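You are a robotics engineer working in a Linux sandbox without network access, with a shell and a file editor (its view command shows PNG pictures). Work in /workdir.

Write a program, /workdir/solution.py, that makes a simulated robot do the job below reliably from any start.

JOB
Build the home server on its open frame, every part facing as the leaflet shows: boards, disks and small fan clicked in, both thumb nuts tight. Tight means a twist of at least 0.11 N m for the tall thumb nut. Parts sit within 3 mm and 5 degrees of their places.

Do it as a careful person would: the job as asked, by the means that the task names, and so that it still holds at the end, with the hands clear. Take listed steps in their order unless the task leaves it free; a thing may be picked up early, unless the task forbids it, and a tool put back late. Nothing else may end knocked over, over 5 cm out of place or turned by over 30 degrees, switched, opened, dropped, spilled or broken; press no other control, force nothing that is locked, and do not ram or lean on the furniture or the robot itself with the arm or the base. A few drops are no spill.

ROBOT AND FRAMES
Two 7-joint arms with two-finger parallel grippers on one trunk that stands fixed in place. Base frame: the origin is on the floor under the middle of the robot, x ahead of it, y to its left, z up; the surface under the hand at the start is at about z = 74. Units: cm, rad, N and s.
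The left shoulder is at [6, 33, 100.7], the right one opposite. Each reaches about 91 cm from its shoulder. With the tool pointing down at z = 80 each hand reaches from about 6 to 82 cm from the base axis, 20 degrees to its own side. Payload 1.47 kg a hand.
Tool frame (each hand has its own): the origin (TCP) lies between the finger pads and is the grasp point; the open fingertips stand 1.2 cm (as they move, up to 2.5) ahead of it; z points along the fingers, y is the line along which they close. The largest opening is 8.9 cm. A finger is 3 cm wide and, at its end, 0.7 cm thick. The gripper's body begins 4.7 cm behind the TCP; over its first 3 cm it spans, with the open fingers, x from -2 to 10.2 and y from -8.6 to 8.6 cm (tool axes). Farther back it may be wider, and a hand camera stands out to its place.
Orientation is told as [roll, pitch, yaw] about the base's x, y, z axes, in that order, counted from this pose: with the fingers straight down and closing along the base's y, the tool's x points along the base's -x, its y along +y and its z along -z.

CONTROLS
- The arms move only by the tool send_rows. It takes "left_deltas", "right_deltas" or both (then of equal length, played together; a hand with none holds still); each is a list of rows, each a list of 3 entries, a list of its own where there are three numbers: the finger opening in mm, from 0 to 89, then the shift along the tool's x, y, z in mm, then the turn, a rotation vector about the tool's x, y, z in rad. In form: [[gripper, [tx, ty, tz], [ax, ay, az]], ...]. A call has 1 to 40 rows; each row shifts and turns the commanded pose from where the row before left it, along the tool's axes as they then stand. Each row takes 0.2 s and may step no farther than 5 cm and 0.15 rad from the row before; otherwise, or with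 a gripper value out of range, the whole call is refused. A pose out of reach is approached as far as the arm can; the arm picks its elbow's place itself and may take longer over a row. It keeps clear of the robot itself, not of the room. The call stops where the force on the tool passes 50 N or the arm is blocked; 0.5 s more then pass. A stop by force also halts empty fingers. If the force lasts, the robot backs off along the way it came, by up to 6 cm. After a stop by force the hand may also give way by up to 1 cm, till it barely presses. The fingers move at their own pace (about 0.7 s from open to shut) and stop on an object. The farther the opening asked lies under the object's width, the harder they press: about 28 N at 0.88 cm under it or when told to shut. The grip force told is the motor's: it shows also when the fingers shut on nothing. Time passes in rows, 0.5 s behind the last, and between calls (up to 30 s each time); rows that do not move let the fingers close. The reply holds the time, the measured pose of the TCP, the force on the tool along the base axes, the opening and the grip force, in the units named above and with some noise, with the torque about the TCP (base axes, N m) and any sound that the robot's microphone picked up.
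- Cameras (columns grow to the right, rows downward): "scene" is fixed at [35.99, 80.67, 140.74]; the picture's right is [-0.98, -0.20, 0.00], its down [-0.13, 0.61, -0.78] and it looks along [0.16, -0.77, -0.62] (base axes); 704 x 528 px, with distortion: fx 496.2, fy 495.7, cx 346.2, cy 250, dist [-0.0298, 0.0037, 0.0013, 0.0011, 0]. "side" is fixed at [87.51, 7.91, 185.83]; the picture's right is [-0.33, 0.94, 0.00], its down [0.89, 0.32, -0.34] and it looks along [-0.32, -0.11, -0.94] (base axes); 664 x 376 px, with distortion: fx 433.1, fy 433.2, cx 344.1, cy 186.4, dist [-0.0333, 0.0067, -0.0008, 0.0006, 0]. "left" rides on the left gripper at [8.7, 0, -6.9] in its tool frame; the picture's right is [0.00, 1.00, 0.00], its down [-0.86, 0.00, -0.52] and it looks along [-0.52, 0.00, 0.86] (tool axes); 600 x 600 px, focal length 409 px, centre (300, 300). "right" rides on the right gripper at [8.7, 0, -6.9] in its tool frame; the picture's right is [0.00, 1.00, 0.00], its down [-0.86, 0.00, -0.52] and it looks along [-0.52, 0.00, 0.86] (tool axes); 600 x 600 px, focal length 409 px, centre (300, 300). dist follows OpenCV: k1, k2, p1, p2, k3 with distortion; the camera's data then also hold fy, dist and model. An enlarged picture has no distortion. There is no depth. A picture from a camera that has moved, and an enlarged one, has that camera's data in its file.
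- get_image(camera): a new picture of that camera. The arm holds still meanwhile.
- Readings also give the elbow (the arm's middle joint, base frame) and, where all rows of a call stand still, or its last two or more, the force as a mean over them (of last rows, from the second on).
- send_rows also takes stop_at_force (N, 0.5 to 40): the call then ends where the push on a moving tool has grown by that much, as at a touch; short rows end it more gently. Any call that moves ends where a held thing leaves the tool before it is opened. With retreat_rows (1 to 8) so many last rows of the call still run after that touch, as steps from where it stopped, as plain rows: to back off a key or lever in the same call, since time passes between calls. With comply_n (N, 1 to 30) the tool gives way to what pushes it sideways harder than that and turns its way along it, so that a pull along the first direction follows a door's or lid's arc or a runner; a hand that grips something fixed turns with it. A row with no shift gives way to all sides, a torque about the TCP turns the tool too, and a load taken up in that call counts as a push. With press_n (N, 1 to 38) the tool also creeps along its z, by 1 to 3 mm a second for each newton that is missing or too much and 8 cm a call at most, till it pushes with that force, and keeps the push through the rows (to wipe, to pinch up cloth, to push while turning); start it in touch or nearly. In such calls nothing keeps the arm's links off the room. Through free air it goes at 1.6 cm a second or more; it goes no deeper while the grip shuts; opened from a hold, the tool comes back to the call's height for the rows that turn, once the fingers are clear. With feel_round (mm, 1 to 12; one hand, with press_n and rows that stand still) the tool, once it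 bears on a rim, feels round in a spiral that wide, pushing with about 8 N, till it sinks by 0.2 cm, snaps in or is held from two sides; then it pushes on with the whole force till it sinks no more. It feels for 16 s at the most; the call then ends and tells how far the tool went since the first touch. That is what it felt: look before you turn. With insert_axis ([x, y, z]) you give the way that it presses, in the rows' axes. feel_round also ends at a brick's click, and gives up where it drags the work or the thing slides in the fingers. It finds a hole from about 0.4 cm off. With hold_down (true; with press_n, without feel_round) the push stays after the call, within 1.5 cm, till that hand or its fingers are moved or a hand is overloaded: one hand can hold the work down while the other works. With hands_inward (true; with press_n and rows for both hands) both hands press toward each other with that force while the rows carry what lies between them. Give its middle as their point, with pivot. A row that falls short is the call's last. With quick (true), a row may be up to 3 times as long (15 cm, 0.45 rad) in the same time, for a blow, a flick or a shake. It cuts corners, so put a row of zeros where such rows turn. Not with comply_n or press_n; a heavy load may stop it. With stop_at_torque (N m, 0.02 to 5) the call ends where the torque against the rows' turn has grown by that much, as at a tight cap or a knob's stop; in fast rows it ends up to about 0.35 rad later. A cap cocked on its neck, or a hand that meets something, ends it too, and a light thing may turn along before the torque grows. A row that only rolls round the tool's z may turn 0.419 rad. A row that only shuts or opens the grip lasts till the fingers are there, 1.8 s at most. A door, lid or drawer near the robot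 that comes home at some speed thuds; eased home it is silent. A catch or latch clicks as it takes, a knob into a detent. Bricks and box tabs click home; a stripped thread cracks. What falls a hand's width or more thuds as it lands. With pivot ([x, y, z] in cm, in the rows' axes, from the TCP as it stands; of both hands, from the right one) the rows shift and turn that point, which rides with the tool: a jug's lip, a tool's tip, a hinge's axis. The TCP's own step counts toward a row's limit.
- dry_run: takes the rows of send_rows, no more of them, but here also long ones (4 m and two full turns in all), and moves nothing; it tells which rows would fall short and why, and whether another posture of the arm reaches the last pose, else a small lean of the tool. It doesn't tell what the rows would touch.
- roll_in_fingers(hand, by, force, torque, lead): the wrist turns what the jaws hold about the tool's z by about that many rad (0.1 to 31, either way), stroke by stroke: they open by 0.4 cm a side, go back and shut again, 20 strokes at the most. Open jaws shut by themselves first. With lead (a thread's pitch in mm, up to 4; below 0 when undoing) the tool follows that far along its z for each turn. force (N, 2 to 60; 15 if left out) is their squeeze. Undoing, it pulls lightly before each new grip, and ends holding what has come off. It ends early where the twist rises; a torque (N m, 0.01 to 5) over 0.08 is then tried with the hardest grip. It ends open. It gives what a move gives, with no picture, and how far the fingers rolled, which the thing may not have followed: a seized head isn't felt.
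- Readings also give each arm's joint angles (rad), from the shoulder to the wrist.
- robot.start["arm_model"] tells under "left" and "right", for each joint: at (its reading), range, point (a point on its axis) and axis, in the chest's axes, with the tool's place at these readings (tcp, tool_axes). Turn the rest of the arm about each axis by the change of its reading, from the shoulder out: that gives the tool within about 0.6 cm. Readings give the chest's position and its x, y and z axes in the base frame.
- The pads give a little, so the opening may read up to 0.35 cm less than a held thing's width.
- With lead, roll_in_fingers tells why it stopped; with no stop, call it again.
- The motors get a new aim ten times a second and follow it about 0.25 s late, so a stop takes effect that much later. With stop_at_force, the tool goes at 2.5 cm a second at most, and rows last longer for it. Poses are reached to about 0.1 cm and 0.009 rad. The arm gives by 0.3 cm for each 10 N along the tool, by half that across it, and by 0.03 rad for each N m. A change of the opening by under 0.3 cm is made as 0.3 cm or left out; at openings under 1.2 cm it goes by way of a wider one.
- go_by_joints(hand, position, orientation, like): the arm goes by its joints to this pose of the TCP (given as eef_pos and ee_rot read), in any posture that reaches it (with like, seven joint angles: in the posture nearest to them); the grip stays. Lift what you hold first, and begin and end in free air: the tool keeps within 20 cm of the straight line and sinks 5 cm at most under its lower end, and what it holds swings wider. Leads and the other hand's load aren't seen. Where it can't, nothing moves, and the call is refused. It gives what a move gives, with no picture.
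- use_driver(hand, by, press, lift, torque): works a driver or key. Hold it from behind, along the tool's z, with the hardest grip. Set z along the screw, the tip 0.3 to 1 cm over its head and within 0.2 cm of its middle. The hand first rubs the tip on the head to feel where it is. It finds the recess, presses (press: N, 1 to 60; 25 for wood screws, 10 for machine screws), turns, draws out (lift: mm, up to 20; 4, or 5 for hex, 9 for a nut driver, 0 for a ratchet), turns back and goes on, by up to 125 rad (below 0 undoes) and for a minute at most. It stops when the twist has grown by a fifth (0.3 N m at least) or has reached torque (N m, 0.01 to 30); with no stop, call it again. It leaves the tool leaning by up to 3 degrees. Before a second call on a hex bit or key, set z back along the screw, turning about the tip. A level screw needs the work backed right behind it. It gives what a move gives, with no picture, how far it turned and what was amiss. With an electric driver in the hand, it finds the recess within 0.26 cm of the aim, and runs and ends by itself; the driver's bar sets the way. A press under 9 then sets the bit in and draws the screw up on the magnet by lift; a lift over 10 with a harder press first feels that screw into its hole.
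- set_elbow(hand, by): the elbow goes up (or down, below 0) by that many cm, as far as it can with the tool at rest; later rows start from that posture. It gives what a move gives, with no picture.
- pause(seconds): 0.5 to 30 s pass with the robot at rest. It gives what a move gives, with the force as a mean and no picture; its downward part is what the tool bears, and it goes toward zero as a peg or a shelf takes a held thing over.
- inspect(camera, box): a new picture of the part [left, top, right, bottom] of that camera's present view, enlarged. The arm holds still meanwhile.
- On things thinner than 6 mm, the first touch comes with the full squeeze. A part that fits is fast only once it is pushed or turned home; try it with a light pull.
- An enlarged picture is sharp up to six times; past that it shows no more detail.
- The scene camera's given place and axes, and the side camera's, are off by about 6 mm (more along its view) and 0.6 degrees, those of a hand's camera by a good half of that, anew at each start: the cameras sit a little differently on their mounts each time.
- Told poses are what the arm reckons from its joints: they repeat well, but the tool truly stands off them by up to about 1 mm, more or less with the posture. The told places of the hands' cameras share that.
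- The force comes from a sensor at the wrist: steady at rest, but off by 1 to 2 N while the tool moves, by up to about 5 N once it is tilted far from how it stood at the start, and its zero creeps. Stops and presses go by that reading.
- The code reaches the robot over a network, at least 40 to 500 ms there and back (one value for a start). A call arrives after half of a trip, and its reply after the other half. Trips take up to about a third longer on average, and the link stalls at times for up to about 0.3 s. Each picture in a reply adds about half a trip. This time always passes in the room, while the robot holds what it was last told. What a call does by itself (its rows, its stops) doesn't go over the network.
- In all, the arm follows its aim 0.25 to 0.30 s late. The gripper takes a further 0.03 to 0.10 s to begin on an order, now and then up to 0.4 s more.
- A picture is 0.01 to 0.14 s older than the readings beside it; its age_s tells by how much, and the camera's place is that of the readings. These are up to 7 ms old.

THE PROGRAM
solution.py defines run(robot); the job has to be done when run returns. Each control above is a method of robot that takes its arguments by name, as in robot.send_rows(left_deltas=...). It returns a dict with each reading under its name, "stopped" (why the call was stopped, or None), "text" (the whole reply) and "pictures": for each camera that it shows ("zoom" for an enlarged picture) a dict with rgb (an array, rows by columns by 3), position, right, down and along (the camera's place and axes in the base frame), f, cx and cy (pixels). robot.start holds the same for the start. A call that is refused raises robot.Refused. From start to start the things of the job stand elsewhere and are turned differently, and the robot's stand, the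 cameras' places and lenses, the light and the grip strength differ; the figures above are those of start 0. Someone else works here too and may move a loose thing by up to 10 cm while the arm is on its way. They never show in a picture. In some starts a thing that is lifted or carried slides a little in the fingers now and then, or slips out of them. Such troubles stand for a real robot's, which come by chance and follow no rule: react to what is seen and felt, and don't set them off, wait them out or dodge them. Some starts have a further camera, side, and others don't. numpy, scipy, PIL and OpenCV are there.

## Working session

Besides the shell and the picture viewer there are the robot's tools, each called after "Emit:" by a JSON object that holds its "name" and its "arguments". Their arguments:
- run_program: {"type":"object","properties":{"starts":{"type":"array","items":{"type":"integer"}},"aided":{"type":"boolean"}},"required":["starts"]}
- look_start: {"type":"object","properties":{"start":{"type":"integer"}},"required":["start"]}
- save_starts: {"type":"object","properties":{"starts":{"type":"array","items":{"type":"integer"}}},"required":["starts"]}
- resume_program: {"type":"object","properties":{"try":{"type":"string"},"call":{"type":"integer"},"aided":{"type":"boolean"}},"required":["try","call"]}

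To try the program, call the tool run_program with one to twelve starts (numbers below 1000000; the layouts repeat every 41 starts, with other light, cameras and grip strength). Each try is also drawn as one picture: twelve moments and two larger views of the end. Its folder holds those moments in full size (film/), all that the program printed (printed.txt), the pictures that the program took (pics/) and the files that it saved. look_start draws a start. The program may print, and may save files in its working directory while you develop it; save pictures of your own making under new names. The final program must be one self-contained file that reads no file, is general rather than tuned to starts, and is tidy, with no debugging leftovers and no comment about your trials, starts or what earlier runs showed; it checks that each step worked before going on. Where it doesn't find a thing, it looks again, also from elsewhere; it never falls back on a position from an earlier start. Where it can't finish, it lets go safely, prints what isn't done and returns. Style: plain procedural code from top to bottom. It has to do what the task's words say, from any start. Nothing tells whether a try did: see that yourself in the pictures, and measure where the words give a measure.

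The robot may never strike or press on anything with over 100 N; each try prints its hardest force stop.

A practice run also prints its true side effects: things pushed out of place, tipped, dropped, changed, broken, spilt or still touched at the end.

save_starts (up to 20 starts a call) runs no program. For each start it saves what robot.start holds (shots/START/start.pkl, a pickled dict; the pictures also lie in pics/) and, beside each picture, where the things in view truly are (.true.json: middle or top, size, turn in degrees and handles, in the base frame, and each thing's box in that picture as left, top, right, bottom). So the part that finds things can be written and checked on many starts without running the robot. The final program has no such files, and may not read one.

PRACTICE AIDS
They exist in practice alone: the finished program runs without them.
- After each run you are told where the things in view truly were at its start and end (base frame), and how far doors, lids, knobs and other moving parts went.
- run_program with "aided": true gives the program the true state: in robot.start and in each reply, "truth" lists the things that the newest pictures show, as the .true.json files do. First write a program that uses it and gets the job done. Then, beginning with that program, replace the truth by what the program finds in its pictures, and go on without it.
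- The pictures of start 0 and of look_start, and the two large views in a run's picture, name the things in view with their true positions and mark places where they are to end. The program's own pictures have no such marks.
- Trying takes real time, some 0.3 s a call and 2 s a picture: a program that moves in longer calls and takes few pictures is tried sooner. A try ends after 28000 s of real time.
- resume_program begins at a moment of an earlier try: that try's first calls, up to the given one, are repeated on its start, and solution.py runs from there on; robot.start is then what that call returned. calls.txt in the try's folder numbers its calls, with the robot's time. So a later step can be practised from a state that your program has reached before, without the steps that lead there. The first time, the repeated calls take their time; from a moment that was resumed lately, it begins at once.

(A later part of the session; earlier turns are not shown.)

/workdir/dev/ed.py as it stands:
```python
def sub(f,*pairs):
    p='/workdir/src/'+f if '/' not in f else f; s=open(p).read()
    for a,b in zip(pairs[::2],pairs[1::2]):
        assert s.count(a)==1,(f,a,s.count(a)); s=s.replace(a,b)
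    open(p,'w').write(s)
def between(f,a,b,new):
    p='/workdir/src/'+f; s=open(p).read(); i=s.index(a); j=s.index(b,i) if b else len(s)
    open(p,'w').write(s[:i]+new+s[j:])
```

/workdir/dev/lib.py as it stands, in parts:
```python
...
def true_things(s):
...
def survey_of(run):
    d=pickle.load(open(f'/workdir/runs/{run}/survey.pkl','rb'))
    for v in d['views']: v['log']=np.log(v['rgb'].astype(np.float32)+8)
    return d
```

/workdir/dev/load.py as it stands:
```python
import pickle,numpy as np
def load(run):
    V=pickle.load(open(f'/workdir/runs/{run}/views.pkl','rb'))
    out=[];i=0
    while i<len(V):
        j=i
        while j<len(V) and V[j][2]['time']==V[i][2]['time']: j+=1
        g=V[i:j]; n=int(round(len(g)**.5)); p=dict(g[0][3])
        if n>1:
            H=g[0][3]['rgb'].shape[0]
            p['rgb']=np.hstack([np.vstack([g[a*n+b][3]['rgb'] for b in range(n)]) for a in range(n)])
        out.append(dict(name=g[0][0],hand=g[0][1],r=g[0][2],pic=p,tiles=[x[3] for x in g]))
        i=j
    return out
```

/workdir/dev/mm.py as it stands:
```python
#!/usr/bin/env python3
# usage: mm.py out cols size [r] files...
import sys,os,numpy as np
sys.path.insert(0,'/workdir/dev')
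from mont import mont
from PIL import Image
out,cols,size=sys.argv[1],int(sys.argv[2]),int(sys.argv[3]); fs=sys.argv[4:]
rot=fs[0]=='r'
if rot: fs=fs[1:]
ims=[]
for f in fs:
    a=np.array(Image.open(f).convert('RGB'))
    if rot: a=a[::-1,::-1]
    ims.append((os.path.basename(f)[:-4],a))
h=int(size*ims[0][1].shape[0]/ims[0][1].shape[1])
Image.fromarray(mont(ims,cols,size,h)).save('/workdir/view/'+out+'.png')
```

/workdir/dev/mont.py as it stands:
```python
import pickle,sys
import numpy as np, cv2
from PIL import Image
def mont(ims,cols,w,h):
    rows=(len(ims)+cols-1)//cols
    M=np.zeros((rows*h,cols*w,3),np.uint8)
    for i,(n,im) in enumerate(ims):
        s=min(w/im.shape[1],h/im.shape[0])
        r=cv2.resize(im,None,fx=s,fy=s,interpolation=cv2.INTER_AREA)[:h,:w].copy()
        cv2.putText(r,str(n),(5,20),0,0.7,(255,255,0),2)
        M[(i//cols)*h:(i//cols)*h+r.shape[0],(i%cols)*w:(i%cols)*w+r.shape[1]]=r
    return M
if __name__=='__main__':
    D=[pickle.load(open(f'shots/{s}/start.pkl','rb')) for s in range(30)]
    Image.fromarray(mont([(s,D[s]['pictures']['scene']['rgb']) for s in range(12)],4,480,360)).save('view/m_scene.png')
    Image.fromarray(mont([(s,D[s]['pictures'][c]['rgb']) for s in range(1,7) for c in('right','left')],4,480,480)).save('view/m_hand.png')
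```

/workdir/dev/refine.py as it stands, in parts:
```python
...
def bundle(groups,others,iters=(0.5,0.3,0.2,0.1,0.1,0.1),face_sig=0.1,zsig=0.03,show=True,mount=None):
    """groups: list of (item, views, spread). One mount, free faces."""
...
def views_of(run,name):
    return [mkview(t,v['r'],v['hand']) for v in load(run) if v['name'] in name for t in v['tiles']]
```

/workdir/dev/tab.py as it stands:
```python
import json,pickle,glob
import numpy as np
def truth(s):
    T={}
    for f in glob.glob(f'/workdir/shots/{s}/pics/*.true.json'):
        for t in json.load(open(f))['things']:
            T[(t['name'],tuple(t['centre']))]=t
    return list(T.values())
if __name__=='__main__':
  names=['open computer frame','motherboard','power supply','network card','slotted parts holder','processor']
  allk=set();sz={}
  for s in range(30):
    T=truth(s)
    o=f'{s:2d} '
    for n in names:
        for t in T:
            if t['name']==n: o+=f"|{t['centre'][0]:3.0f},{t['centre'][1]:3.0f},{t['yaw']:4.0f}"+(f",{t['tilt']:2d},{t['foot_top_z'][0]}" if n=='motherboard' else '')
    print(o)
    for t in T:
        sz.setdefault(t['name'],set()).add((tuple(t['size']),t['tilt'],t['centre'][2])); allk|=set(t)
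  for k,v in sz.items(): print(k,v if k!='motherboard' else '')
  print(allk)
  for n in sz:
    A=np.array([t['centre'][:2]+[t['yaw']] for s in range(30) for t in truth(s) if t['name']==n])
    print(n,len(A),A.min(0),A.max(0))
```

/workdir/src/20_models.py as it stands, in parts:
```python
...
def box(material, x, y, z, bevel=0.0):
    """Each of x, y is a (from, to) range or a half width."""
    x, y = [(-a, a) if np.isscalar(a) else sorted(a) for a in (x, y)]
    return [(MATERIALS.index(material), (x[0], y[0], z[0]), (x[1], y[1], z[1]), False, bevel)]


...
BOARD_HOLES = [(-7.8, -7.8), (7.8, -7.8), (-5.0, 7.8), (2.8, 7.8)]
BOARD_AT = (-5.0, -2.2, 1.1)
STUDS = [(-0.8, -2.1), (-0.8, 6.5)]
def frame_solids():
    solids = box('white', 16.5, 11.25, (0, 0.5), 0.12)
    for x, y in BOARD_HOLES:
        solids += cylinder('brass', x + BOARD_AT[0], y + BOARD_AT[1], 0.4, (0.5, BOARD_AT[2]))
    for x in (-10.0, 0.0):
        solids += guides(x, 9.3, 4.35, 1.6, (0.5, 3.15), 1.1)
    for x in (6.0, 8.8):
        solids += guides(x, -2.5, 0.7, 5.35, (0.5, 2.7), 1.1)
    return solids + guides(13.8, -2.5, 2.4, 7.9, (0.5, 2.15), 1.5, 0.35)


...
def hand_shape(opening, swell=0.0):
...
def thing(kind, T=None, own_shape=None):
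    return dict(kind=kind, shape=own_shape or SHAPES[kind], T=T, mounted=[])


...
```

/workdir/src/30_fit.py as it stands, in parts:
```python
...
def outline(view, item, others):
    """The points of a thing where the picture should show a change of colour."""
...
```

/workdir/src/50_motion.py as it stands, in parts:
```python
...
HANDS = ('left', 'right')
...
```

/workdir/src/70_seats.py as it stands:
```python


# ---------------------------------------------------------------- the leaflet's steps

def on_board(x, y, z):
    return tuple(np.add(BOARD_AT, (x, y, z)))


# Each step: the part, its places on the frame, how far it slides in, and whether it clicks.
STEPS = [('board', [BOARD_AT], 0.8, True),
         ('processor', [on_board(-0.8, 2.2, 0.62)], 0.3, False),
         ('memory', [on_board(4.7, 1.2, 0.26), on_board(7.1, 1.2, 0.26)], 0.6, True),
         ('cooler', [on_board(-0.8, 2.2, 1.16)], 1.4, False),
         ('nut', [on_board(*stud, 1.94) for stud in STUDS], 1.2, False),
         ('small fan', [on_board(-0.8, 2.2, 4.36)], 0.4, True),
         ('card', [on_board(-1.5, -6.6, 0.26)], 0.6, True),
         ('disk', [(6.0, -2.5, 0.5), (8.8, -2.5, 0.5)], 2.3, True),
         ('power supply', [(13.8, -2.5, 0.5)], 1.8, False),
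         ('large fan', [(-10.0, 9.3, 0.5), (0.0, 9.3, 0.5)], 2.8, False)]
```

```bash
cd /workdir/runs && sed -n '68,80p;124,131p;176,182p' 012_start20/calls.log | cut -c1-420; cd 012_start20; python3 ../../dev/mm.py a 4 450 s053* s061* s069* s080* s092* s098* s105* s117* s123* s132* s174* s183* s192* s203* s219* s221*
```

```text
68 134.1 send_rows left {'left_deltas': 5, 'stop_at_force': 6} [64.07, -12.68, 80.98] [-0.1, -0.1, -3.1] [-0.09, -0.06, 0.0] 2.4 None | left joints allow a turn about the tool's z of: [0.873, -5.76]
69 134.1 inspect left {'box': [0, 0, 600, 600]} None None None None None | 1.00 times; it has an f, cx and cy of its own
70 135.4 send_rows left {'left_deltas': 2} [63.95, -12.85, 80.67] [0.0, -0.1, -2.6] [-0.1, 0.0, 0.0] 2.4 None | left joints allow a turn about the tool's z of: [0.873, -5.76]
71 136.2 send_rows left {'left_deltas': 1} [64.1, -12.77, 80.55] [0.1, -0.4, -3.1] [-0.05, -0.01, 0.02] 2.4 None | left joints allow a turn about the tool's z of: [0.873, -5.76]
72 136.9 send_rows left {'left_deltas': 1} [64.05, -12.74, 80.67] [0.1, 0.0, -3.0] [-0.11, -0.01, 0.01] 2.4 None | left joints allow a turn about the tool's z of: [0.873, -5.76]
73 139.2 send_rows left {'left_deltas': 14, 'stop_at_force': 5} [64.03, -12.76, 79.98] [-0.5, 0.2, -1.9] [-0.07, -0.04, 0.02] 2.4 stopped in row 9 (left hand): the force on the tool changed by as much as was asked; the commanded pose now lies on the row's line, as far along as the tool got | left joints allow a turn about the tool's z of: [0.873, -5.76] / stopped in row 9 (left hand): the force on the tool changed by
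74 148.9 send_rows left {'left_deltas': 4, 'press_n': 8, 'insert_axis': [0.26, -0.01, 0.96], 'feel_round': 4} [64.08, -12.75, 79.96] [-1.1, 0.2, -0.7] [-0.04, -0.01, 0.09] 2.4 stopped in row 4 (left hand): it sank and bears again, or is held from two sides; the commanded pose is now the measured one | left joints allow a turn about the tool's z of: [0.873, -5.76] / the left tool went since the first touch: [0.05, 0.0
75 150.3 send_rows left {'left_deltas': 4, 'press_n': 15, 'insert_axis': [0.26, -0.01, 0.97]} [64.07, -12.82, 79.87] [-9.1, 6.0, 12.2] [0.28, -0.14, 0.14] 2.4 None | left joints allow a turn about the tool's z of: [0.873, -5.76]
76 151.7 send_rows left {'left_deltas': 4, 'press_n': 25, 'insert_axis': [0.27, -0.01, 0.96]} [64.06, -12.84, 79.84] [-16.1, 9.9, 22.4] [0.55, -0.04, 0.23] 2.4 None | left joints allow a turn about the tool's z of: [0.873, -5.76]
77 153.0 send_rows left {'left_deltas': 4, 'press_n': 37, 'insert_axis': [0.27, -0.02, 0.96]} [64.15, -12.82, 79.69] [-18.4, 14.3, 32.2] [0.59, 0.31, 0.19] 2.4 None | left joints allow a turn about the tool's z of: [0.873, -5.76]
78 155.5 send_rows left {'left_deltas': 1} [64.17, -12.78, 79.83] [0.1, -0.5, 0.0] [0.08, 0.01, 0.02] 3.35 None | left joints allow a turn about the tool's z of: [0.873, -5.76]
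79 157.8 send_rows left {'left_deltas': 8} [63.14, -12.88, 83.82] [0.2, -0.1, 0.4] [0.03, 0.04, 0.0] 3.35 None | left joints allow a turn about the tool's z of: [0.873, -5.76]
80 157.8 inspect left {'box': [86, 0, 599, 513]} None None None None None | 1.17 times; it has an f, cx and cy of its own
124 217.1 send_rows right {'right_deltas': 2} [62.03, -0.88, 81.05] [-0.2, -0.2, 0.0] [0.04, -0.03, -0.02] 0.68 None | right joints allow a turn about the tool's z of: [2.967, -3.84]
125 219.3 send_rows right {'right_deltas': 12, 'stop_at_force': 5} [62.09, -0.85, 80.56] [-0.2, -0.4, 0.9] [0.03, 0.01, -0.01] 0.68 stopped in row 8 (right hand): the force on the tool changed by as much as was asked; the commanded pose now lies on the row's line, as far along as the tool got | right joints allow a turn about the tool's z of: [2.967, -3.84] / stopped in row 8 (right hand): the force on the tool chang
126 236.7 send_rows right {'right_deltas': 4, 'press_n': 8, 'insert_axis': [-0.01, 0.0, 1.0], 'feel_round': 4} [62.14, -1.0, 80.45] [-0.5, 4.7, 8.4] [0.29, 0.1, -0.88] 0.76 None | right joints allow a turn about the tool's z of: [2.967, -3.84] / the right tool went since the first touch: [0.02, -0.13, -0.09]
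127 238.1 send_rows right {'right_deltas': 4, 'press_n': 15, 'insert_axis': [-0.02, 0.02, 1.0]} [62.12, -0.98, 80.42] [-4.0, 3.0, 15.3] [0.2, 0.2, -0.85] 0.76 None | right joints allow a turn about the tool's z of: [2.967, -3.84]
128 239.4 send_rows right {'right_deltas': 4, 'press_n': 25, 'insert_axis': [-0.02, 0.02, 1.0]} [62.1, -0.97, 80.3] [-9.4, -0.2, 24.5] [0.08, 0.23, -0.86] 0.76 None | right joints allow a turn about the tool's z of: [2.967, -3.84] / heard: snap
129 240.8 send_rows right {'right_deltas': 4, 'press_n': 37, 'insert_axis': [-0.02, 0.02, 1.0]} [62.32, -0.92, 79.64] [-9.7, -1.6, 30.9] [0.09, 0.14, -0.88] 0.76 None | right joints allow a turn about the tool's z of: [2.967, -3.84]
130 242.7 send_rows right {'right_deltas': 1} [62.29, -0.93, 79.65] [-0.2, -0.5, 0.4] [0.09, -0.02, 0.0] 1.67 None | right joints allow a turn about the tool's z of: [2.967, -3.84]
131 244.9 send_rows right {'right_deltas': 8} [61.94, -1.5, 84.21] [-0.2, -0.2, 0.1] [0.05, -0.01, -0.01] 1.67 None | right joints allow a turn about the tool's z of: [2.967, -3.84]
176 302.6 send_rows right {'right_deltas': 2} [61.43, -6.42, 81.39] [9.4, 1.3, -5.6] [0.1, -0.22, 0.03] 5.59 None | right joints allow a turn about the tool's z of: [2.967, -3.84]
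177 303.6 send_rows right {'right_deltas': 2} [61.4, -6.5, 81.71] [9.9, 0.6, -4.9] [0.04, -0.29, -0.02] 5.59 None | right joints allow a turn about the tool's z of: [2.967, -3.84]
178 305.5 send_rows right {'right_deltas': 20, 'stop_at_force': 5} [61.38, -6.41, 81.33] [2.0, 0.6, -2.5] [0.04, -0.08, 0.01] 5.59 stopped in row 7 (right hand): the force on the tool changed by as much as was asked; the commanded pose now lies on the row's line, as far along as the tool got | right joints allow a turn about the tool's z of: [2.967, -3.84] / stopped in row 7 (right hand): the force on the tool change
179 323.1 send_rows right {'right_deltas': 4, 'press_n': 8, 'insert_axis': [0.05, -0.0, 1.0], 'feel_round': 4} [61.42, -6.43, 80.33] [1.0, 3.3, 0.5] [0.11, 0.0, -0.16] 5.59 None | right joints allow a turn about the tool's z of: [3.142, -3.84] / the right tool went since the first touch: [-0.07, -0.09, -0.33]
180 324.5 send_rows right {'right_deltas': 4, 'press_n': 10, 'insert_axis': [0.05, -0.01, 1.0]} [61.43, -6.43, 80.32] [-3.6, 0.9, 9.5] [0.1, 0.06, -0.03] 5.59 None | right joints allow a turn about the tool's z of: [3.142, -3.84]
181 326.3 send_rows right {'right_deltas': 1} [61.39, -6.44, 80.33] [-0.4, -0.1, 0.6] [0.02, -0.06, -0.02] 6.56 None | right joints allow a turn about the tool's z of: [3.142, -3.84]
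182 328.6 send_rows right {'right_deltas': 8} [61.5, -6.62, 86.65] [-0.2, -0.2, 0.3] [0.03, -0.02, -0.02] 6.56 None | right joints allow a turn about the tool's z of: [2.967, -3.84]
```

View /workdir/view/a.png

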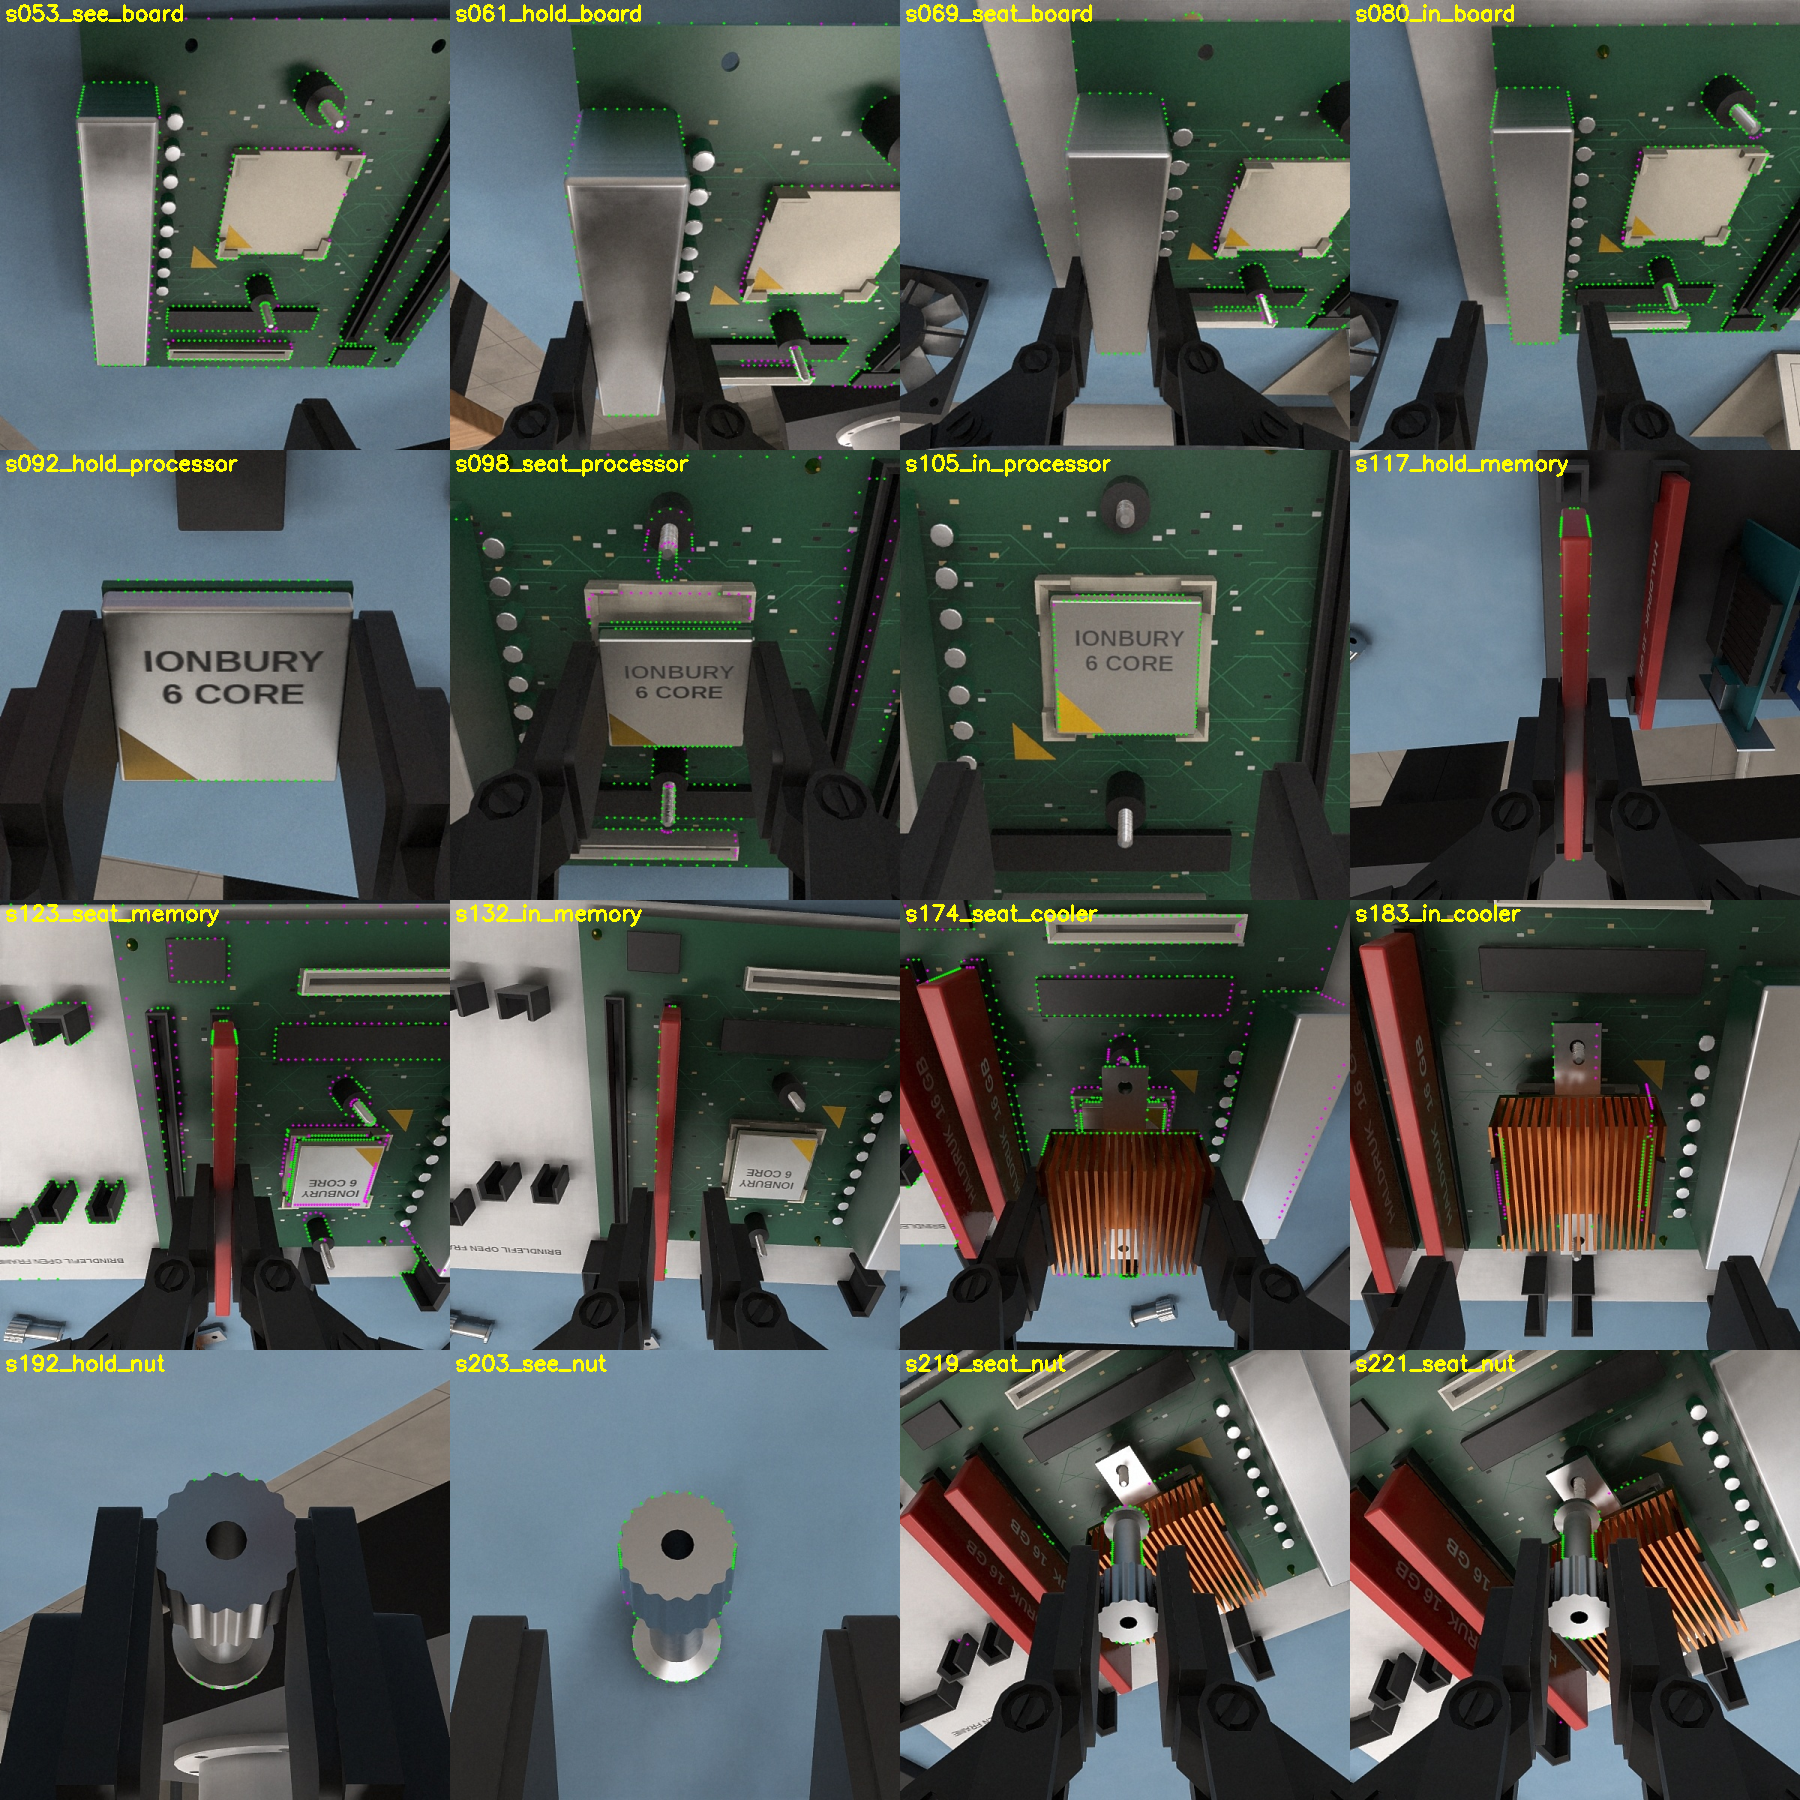

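```bash
cd /workdir/runs && grep -h "mount\|found" 012_start1/log.txt 012_start26/log.txt | cut -c1-100 | awk 'NR<=9 || (NR>17 && NR<27)'; grep -H heard 012_*/calls.log | sed 's/left joints.*\///; s/right joints.*\///' | cut -c1-260; grep -h "TROUBLE\|SEATED" 012_start1/log.txt 012_start26/log.txt; cat ../dev/refine.py
```

```text
37 74 mount right [0.14 0.17 0.57] [-3.53  2.94  0.27] [58.14  9.17 75.53] yaw -91.2 tilt 0.6
50 97 mount left [-0.2   0.1   0.45] [0.43 3.78 2.57] [58.19  9.2  75.53] yaw -91.8 tilt 0.4
50 97 found board 0.73 [65.97 39.69 76.69] yaw -80.5 tilt 0.2
50 97 found holder 0.62 [ 47.25 -23.54  75.06] yaw -83.1 tilt 0.1
50 97 found memory 0.54 [ 46.71 -19.43  76.27] yaw 97.0 tilt 0.1
50 97 found memory 0.53 [ 46.24 -15.23  76.22] yaw 96.7 tilt 0.1
50 97 found disk 0.59 [ 48.23 -31.83  78.05] yaw 96.5 tilt 0.1
50 97 found disk 0.53 [ 47.71 -27.71  78.06] yaw 96.6 tilt 0.1
50 97 found power supply 0.76 [ 68.29 -13.38  77.86] yaw -94.4 tilt 0.1
37 64 mount right [-0.03 -0.21  0.65] [-2.53 -1.35 -1.26] [60.51  7.51 75.72] yaw -86.1 tilt 0.3
50 84 mount left [-0.18 -0.13 -0.29] [0.11 2.51 2.52] [60.61  7.46 75.72] yaw -86.3 tilt 0.3
50 84 found board 0.77 [67.93 47.3  76.92] yaw 75.2 tilt 0.2
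50 84 found holder 0.69 [ 48.3  -21.67  75.14] yaw -90.2 tilt 0.1
50 84 found memory 0.67 [ 48.36 -13.3   76.3 ] yaw 89.7 tilt 0.1
50 84 found memory 0.62 [ 48.29 -17.49  76.29] yaw 89.7 tilt 0.1
50 84 found disk 0.62 [ 48.27 -30.07  78.1 ] yaw 89.4 tilt 0.0
50 84 found disk 0.59 [ 48.27 -25.89  78.09] yaw 89.4 tilt 0.0
50 84 found power supply 0.8 [ 84.17 -16.07  78.  ] yaw 8.7 tilt 0.2
012_start20/calls.log:128 239.4 send_rows right {'right_deltas': 4, 'press_n': 25, 'insert_axis': [-0.02, 0.02, 1.0]} [62.1, -0.97, 80.3] [-9.4, -0.2, 24.5] [0.08, 0.23, -0.86] 0.76 None |  heard: snap
012_start20/calls.log:155 274.4 send_rows right {'right_deltas': 4, 'press_n': 37, 'insert_axis': [-0.02, -0.0, 1.0]} [62.22, 1.55, 80.19] [-13.3, -9.7, 29.8] [-0.2, 0.23, 0.14] 0.73 None |  heard: snap
012_start26/calls.log:152 278.9 send_rows left {'left_deltas': 4, 'press_n': 37, 'insert_axis': [-0.04, -0.01, 1.0]} [59.49, 5.17, 79.88] [0.9, 1.1, 29.1] [0.42, 0.0, -0.77] 0.8 None |  heard: snap
70 161 SEATED board 0.91 349 (-0.02 -0.08 0.40 | 0.3 0.0 -0.4) 0
90 191 SEATED processor 0.96 112 (-0.06 0.11 -0.14 | -3.6 -0.9 0.6) 0
117 244 SEATED memory 0.9 31 (-0.02 -0.02 0.39 | -0.5 1.2 -0.0) 0
145 305 SEATED memory 0.88 26 (-0.03 -0.02 0.40 | -0.5 1.7 -0.2) 0
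163 333 TROUBLE cooler the frame is not where it was
75 152 SEATED board 0.89 362 (-0.00 -0.03 0.37 | -0.1 0.0 -0.2) 0
99 182 SEATED processor 0.85 112 (-0.07 0.14 -0.11 | 0.8 -0.8 0.9) 0
126 227 SEATED memory 0.94 54 (-0.01 -0.00 0.50 | 0.1 0.9 -0.1) 0
155 283 SEATED memory 1.0 29 (-0.00 -0.01 0.28 | -0.4 0.3 0.1) 0
182 335 SEATED cooler 0.82 76 (-0.01 -0.07 -1.14 | -1.3 1.1 1.2) 0
204 372 TROUBLE nut the nut is not where it was
243 428 TROUBLE nut the frame is not where it was
from lib import *
def bundle(groups,others,iters=(0.5,0.3,0.2,0.1,0.1,0.1),face_sig=0.1,zsig=0.03,show=True,mount=None):
    """groups: list of (item, views, spread). One mount, free faces."""
    allv=list({id(v):v for g in groups for v in g[1]}.values())
    m=np.zeros(6); sofar=[np.zeros(6) for g in groups]
    kinds=sorted({g[0]['kind'] for g in groups}); off={}; n=6+6*len(groups)
    for k in kinds: off[k]=n; n+=6*len(SHAPES[k]['low'])
    faces=np.zeros(n)
    for reach in iters:
        A=[];O=[];S=[];G=[]
        for gi,(it,views,sp) in enumerate(groups):
            for v in views:
                L=outline(v,it,others)
                if len(L['points'])<4: continue
                o,s=find_edges(v,L,reach); N=len(o)
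                a=np.zeros((N,n)); a[:,:6]=-motion_rows(L,v['T']); a[:,6+6*gi:12+6*gi]=motion_rows(L,pose(middle_of(it)))
                outl=L['out']@it['T'][:3,:3]; sm=L['samples']; idx=sm[:,13].astype(int); rnd=it['shape']['round'][idx]
                for i in range(N):
                    b=off[it['kind']]+6*idx[i]
                    if rnd[i]:   # x,y,radius, zlo, zhi
                        a[i,b]=outl[i,0]; a[i,b+1]=outl[i,1]
                        a[i,b+3]=outl[i]@sm[i,6:9] if sm[i,6:9].any() else 1
                        if sm[i,11]: a[i,b+(5 if sm[i,11]>0 else 2)]=outl[i,2]
                    else:
                        for nn in (sm[i,6:9],sm[i,9:12]):
                            ax=np.abs(nn).argmax(); a[i,b+ax+(3 if nn[ax]>0 else 0)]=outl[i,ax]
                A.append(a);O.append(o);S.append(s);G.append(0.6/L['scale']+0.008)
        A=np.vstack(A);O=np.vstack(O);S=np.vstack(S);G=np.concatenate(G)
        spread=np.r_[[.3]*3,[.006]*3,np.concatenate([g[2] for g in groups]),np.full(n-6-6*len(groups),face_sig)]
        sf=np.r_[m,np.concatenate(sofar),np.zeros(n-6-6*len(groups))]
        O2=O-(A@faces)[:,None]; sf=sf+faces
        x,info=solve_edges(A,O2,S,G,reach,spread,sf)
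        m+=x[:6]
        for v in allv: v['T']=v['T']@pose(x[:3],turn(*x[3:6])[:3,:3])
        for gi,g in enumerate(groups):
            st=x[6+6*gi:12+6*gi]; sofar[gi]+=st; g[0]['T']=pose_change(st,pose(middle_of(g[0])))@g[0]['T']
        faces[6+6*len(groups):]+=x[6+6*len(groups):]
    sd=np.sqrt(np.diag(np.linalg.inv(info))); sd2=1/np.sqrt(np.diag(info))
    print('mount',m,'+-',sd[:6])
    for g,s in zip(groups,sofar): print(g[0]['kind'],'moved',s)
    if show:
      for k in kinds:
        f=SHAPES[k]
        for i in range(len(f['low'])):
            d=faces[off[k]+6*i:][:6]; e=sd2[off[k]+6*i:][:6]; lo,hi=f['low'][i],f['high'][i]
            if e.min()>0.03: continue
            fm=lambda v,j: f'{v:.2f}' if e[j]<0.03 else '-'
            if f['round'][i]: c=(lo+hi)/2; print(k,i,MATERIALS[f['material'][i]],'c',fm(c[0]+d[0],0),fm(c[1]+d[1],1),'r',fm((hi[0]-lo[0])/2+d[3],3),'z',fm(lo[2]+d[2],2),fm(hi[2]+d[5],5))
            else: print(k,i,MATERIALS[f['material'][i]],' | '.join(fm(lo[a]+d[a],a)+' '+fm(hi[a]+d[a+3],a+3) for a in range(3)))
def views_of(run,name):
    return [mkview(t,v['r'],v['hand']) for v in load(run) if v['name'] in name for t in v['tiles']]
```

```bash
cd /workdir/dev && cat > t10.py <<'E'
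from refine import *
import io,contextlib
for s in (0,8,10,13,22,24):
    D=survey_of(f'011_start{s}'); V=D['views']
    for hi,h in enumerate(HANDS):
        W=true_things(s); vs=V[4*hi:4*hi+4]
        for w in W:
            z={'memory':74.6,'disk':74.6,'processor':75.0}.get(w['kind'],74.0)
            if w['kind'] not in('board','card','nut'): w['T'][2,3]=z
        G=[(w,vs,[.04,.04,.5 if w['kind']=='frame' else .003,.0005,.0005,.008]) for w in W if w['kind'] not in('board','card','nut')]
        with contextlib.redirect_stdout(io.StringIO()) as f: bundle(G,W,iters=(1.0,.7,.5,.35,.3,.3),face_sig=1e-4,show=False)
        o=f.getvalue().split('\n'); print(s,h,o[0],'old',D['mount'][h][:3,3],[l for l in o if l.startswith('frame')][0][:36])
E
python3 t10.py; ls ../runs/009_start1/pics | head -50; python3 - <<'E'
import sys; sys.path.insert(0,'/workdir/dev')
from load import load
for r in ('009_start1','009_start2','009_start20','010_start1','008_start1'): print(r,[(v['name'],len(v['tiles'])) for v in load(r)])
E
```

```text
0 left mount [-0.028  0.351  0.014 -0.002  0.003 -0.005] +- [0.049 0.07  0.025 0.001 0.001 0.001] old [0.078 0.259 0.102] frame moved [ 0.022 -0.022  0.266  0
0 right mount [-0.11  -0.071 -0.391 -0.001  0.002 -0.004] +- [0.038 0.049 0.017 0.001 0.001 0.   ] old [-0.037 -0.097 -0.266] frame moved [ 0.079 -0.115  0.233  0
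8 left mount [-0.17   0.025  0.148 -0.    -0.001  0.001] +- [0.039 0.053 0.019 0.001 0.001 0.   ] old [-0.203 -0.021  0.229] frame moved [-0.059 -0.003  0.214 -0
8 right mount [-0.375 -0.137  0.353  0.005 -0.005  0.003] +- [0.05  0.065 0.027 0.001 0.001 0.001] old [-0.271 -0.303  0.378] frame moved [-0.035 -0.085  0.141 -0
10 left mount [-0.109  0.229  0.1   -0.002  0.004 -0.001] +- [0.047 0.058 0.02  0.001 0.001 0.   ] old [0.059 0.268 0.255] frame moved [ 0.103 -0.066  0.288  0
10 right mount [-0.141 -0.056 -0.163 -0.     0.004  0.001] +- [0.044 0.045 0.02  0.001 0.001 0.   ] old [-0.012 -0.132 -0.087] frame moved [ 0.055 -0.052  0.264  0
13 left mount [0.215 0.265 0.692 0.003 0.002 0.008] +- [0.05  0.057 0.02  0.001 0.001 0.   ] old [0.124 0.058 0.856] frame moved [0.054 0.042 0.28  0.   
13 right mount [ 0.038 -0.164  0.426 -0.002  0.    -0.002] +- [0.04  0.047 0.017 0.001 0.001 0.   ] old [ 0.016 -0.299  0.549] frame moved [-0.003  0.043  0.301  0
22 left mount [ 0.042 -0.246  0.599 -0.     0.004  0.001] +- [0.045 0.049 0.022 0.001 0.001 0.   ] old [ 0.035 -0.246  0.707] frame moved [-0.003  0.034  0.224  0
22 right mount [ 0.279 -0.078 -0.16  -0.002  0.004  0.001] +- [0.047 0.042 0.018 0.001 0.001 0.   ] old [ 0.263 -0.144 -0.042] frame moved [-0.043  0.056  0.264  0
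24 left mount [-0.076  0.14  -0.151 -0.003 -0.    -0.005] +- [0.048 0.06  0.025 0.001 0.001 0.001] old [ 0.003  0.109 -0.027] frame moved [0.003 0.047 0.305 0.   
24 right mount [-0.069 -0.402 -0.576 -0.004  0.002 -0.002] +- [0.049 0.05  0.021 0.001 0.001 0.   ] old [ 0.005 -0.391 -0.489] frame moved [0.014 0.024 0.255 0.   
000_left.json
000_left.png
000_right.json
000_right.png
000_scene.json
000_scene.png
000_side.json
000_side.png
005_zoom.json
005_zoom.png
006_zoom.json
006_zoom.png
007_zoom.json
007_zoom.png
008_zoom.json
008_zoom.png
012_zoom.json
012_zoom.png
013_zoom.json
013_zoom.png
014_zoom.json
014_zoom.png
015_zoom.json
015_zoom.png
019_zoom.json
019_zoom.png
020_zoom.json
020_zoom.png
021_zoom.json
021_zoom.png
022_zoom.json
022_zoom.png
026_zoom.json
026_zoom.png
027_zoom.json
027_zoom.png
028_zoom.json
028_zoom.png
029_zoom.json
029_zoom.png
034_zoom.json
034_zoom.png
035_zoom.json
035_zoom.png
036_zoom.json
036_zoom.png
037_zoom.json
037_zoom.png
041_zoom.json
041_zoom.png
009_start1 [('mb', 4), ('mb', 4), ('mb', 4), ('mb', 4), ('frame', 4), ('frame', 4), ('frame', 4), ('frame', 4)]
009_start2 [('card', 1), ('card', 1), ('card', 1), ('holder', 4), ('holder', 4), ('holder', 4), ('holder', 4), ('psu', 1), ('psu', 1), ('psu', 1)]
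009_start20 [('fan', 1), ('fan', 1), ('fan', 1), ('fan2', 1), ('card', 1), ('card', 1), ('card', 1), ('card', 1), ('fing', 1), ('fing', 1), ('fing', 1), ('fing', 1), ('fing', 1), ('fing', 1)]
010_start1 [('g', 1), ('g', 1), ('g', 1), ('g', 1)]
008_start1 [('nut', 1), ('nut', 1), ('nut', 1), ('cooler', 1), ('cooler', 1), ('cooler', 1), ('cooler', 1), ('sfan', 1), ('sfan', 1), ('cpu', 1), ('cpu', 1)]
```

```bash
cd /workdir/runs/009_start1/pics && ls *zoom.png | sed -n 17,32p | tr '\n' ' '; python3 ../../../dev/mm.py a 4 450 $(ls *zoom.png | sed -n '17,28p')
```

```text
034_zoom.png 035_zoom.png 036_zoom.png 037_zoom.png 041_zoom.png 042_zoom.png 043_zoom.png 044_zoom.png 048_zoom.png 049_zoom.png 050_zoom.png 051_zoom.png 055_zoom.png 056_zoom.png 057_zoom.png 058_zoom.png 
```

View /workdir/view/a.png

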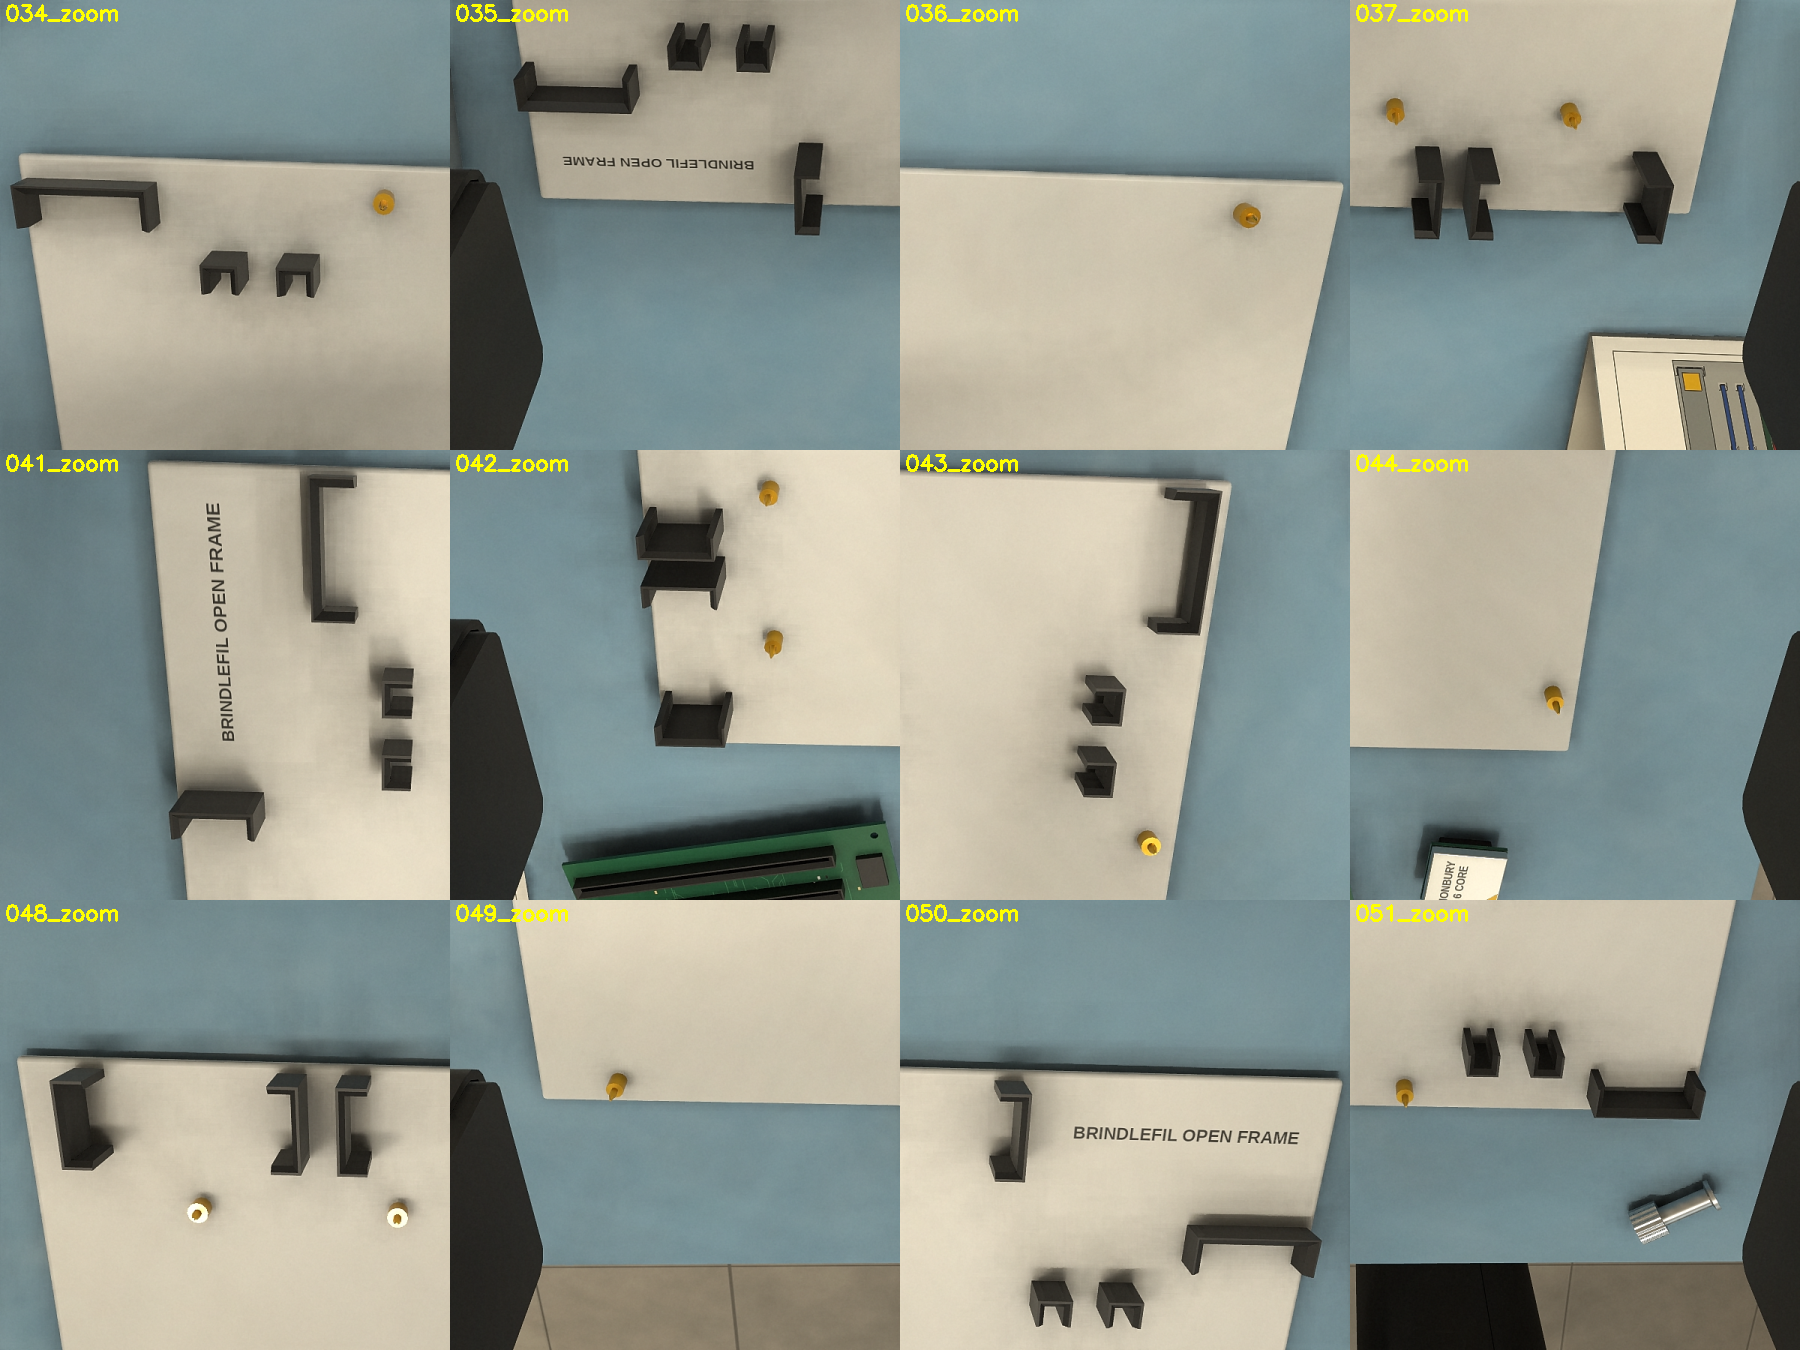

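```bash
cd /workdir/dev && python3 - <<'E'
from ed import *
sub('20_models.py',"box('white', 16.5, 11.25, (0, 0.5), 0.12)","box('white', 16.5, 11.25, (0.3, PLATE), 0.1) + box('unknown', 15, 10, (0, 0.3))",
"BOARD_AT = (-5.0, -2.2, 1.1)","PLATE = 0.8\nBOARD_AT = (-5.0, -2.2, 1.6)","0.4, (0.5, BOARD_AT[2]))","0.4, (PLATE, BOARD_AT[2]))",
"(0.5, 3.15)","(PLATE, 3.4)","(0.5, 2.7)","(PLATE, 3.0)","(0.5, 2.15)","(PLATE, 2.4)")
sub('70_seats.py',"(6.0, -2.5, 0.5), (8.8, -2.5, 0.5)","(6.0, -2.5, PLATE), (8.8, -2.5, PLATE)","(13.8, -2.5, 0.5)","(13.8, -2.5, PLATE)","(-10.0, 9.3, 0.5), (0.0, 9.3, 0.5)","(-10.0, 9.3, PLATE), (0.0, 9.3, PLATE)")
E
cat > t11.py <<'E'
from refine import *
W=true_things(1); fr=[w for w in W if w['kind']=='frame'][0]
V=views_of('009_start1',['frame'])
bundle([(fr,V,[.3,.3,.003,.0005,.0005,.02])],W,iters=(1,.7,.5,.3,.2),face_sig=1e-4,show=False)
bundle([(fr,V,[.3,.3,.003,.0005,.0005,.02])],W,iters=(.3,.2,.1,.1),face_sig=.1)
E
python3 t11.py
```

```text
mount [-0.19   0.311  0.149  0.001  0.004  0.001] +- [0.1   0.036 0.011 0.001 0.002 0.005]
frame moved [-0.02  -0.003  0.    -0.     0.     0.005]
mount [-0.043 -0.013  0.006 -0.     0.001 -0.002] +- [0.098 0.031 0.044 0.001 0.002 0.005]
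frame moved [ 0.004  0.     0.    -0.     0.     0.002]
frame 0 white -16.50 16.51 | -11.25 11.24 | - 0.75
frame 2 brass c -12.82 -10.02 r 0.39 z - -
frame 3 brass c 2.80 -10.01 r 0.39 z - -
frame 4 brass c -10.01 5.60 r 0.39 z - -
frame 5 brass c -2.20 5.60 r 0.38 z - -
frame 6 black -14.36 -13.25 | 7.71 - | - -
frame 7 black -14.35 -13.25 | 10.59 10.90 | - -
frame 8 black -14.35 -14.06 | 7.71 10.89 | - 3.40
frame 9 black -6.77 -5.66 | 7.71 8.00 | - -
frame 10 black -6.77 -5.67 | 10.60 10.90 | - -
frame 11 black -5.93 -5.66 | 7.71 10.90 | - -
frame 12 black -4.35 -3.26 | 7.71 - | - -
frame 13 black -4.35 -3.26 | 10.59 10.90 | - -
frame 14 black -4.35 -4.06 | 7.71 10.90 | - -
frame 15 black 3.25 4.34 | 7.71 8.01 | - -
frame 16 black 3.25 4.35 | 10.59 10.90 | - -
frame 17 black 4.07 4.35 | 7.71 10.90 | - -
frame 18 black 5.31 - | -7.85 -6.75 | - -
frame 19 black 6.38 6.69 | -7.85 -6.76 | - -
frame 20 black 5.31 6.69 | -7.85 - | - -
frame 21 black 5.31 5.61 | 1.75 2.85 | - -
frame 22 black 6.40 6.69 | 1.75 2.85 | - -
frame 23 black 5.31 6.70 | - 2.84 | - -
frame 24 black 8.11 8.39 | -7.85 -6.75 | - -
frame 25 black 9.18 9.50 | -7.85 -6.76 | - -
frame 26 black 8.11 9.50 | -7.85 - | - -
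frame 27 black 8.11 8.41 | 1.74 2.85 | - -
frame 28 black 9.20 9.50 | 1.74 - | - -
frame 29 black 8.11 9.50 | - 2.84 | - -
frame 30 black 11.38 11.72 | -10.42 -8.86 | - -
frame 31 black 15.88 16.23 | -10.42 -8.87 | - -
frame 32 black 11.39 16.23 | -10.42 -9.83 | - 2.40
frame 33 black 11.38 11.72 | 3.86 5.40 | - -
frame 34 black 15.88 16.23 | 3.85 5.39 | - -
frame 35 black 11.39 - | 5.08 5.38 | - -
```

```bash
cd /workdir/dev && cat >> lib.py <<'E'
def vload(run,n):
    d=pickle.load(open(f'/workdir/runs/{run}/v{n:03d}.pkl','rb')); v=dict(d['view']); v['rgb']=cv2.imdecode(v.pop('png'),1); v['log']=np.log(v['rgb'].astype(np.float32)+8)
    v['hands']=[thing('hand',T,hand_shape(w,0.3)) for T,w in d['tools'].values()]; v['tool'],v['opening']=d['tools'][v['hand']]
    things=[thing(t['kind'],t['T']) for t in d['things']]
    items=[next((w for w in things if w['kind']==t['kind'] and np.allclose(w['T'],t['T'])),None) or thing(t['kind'],t['T']) for t in d['items']]
    return v,items,things
E
python3 - <<'E'
from lib import *
v,items,things=vload('012_start20',219)
for t in things: print(t['kind'],t['T'][:3,3],len(outline(v,t,things)['points']))
print(v['T'],v['f'],v['centre'])
E
```

```text
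frame [61.    -0.58  74.207] 0
leaflet [76.195 28.242 73.856] 0
board [63.345 -5.238 75.24 ] 6
holder [ 41.416 -33.538  73.834] 0
memory [61.892 -0.831 75.466] 5
memory [61.696  1.451 75.447] 0
disk [ 40.371 -41.868  74.596] 0
disk [ 40.79  -37.662  74.586] 0
power supply [ 65.318 -46.878  73.791] 0
large fan [ 59.094 -37.474  73.782] 0
large fan [ 71.871 -25.391  73.805] 0
cooler [61.441 -6.119 76.367] 0
small fan [49.23  29.756 73.816] 0
processor [61.449 -6.113 75.862] 0
nut [65.578 -6.294 81.231] 45
nut [41.383 11.426 74.731] 0
[[-0.439 -0.784 -0.438 73.44 ]
 [-0.898  0.388  0.205 -9.943]
 [ 0.009  0.484 -0.875 93.956]
 [ 0.     0.     0.     1.   ]] 613.8 [300.  175.5]
```

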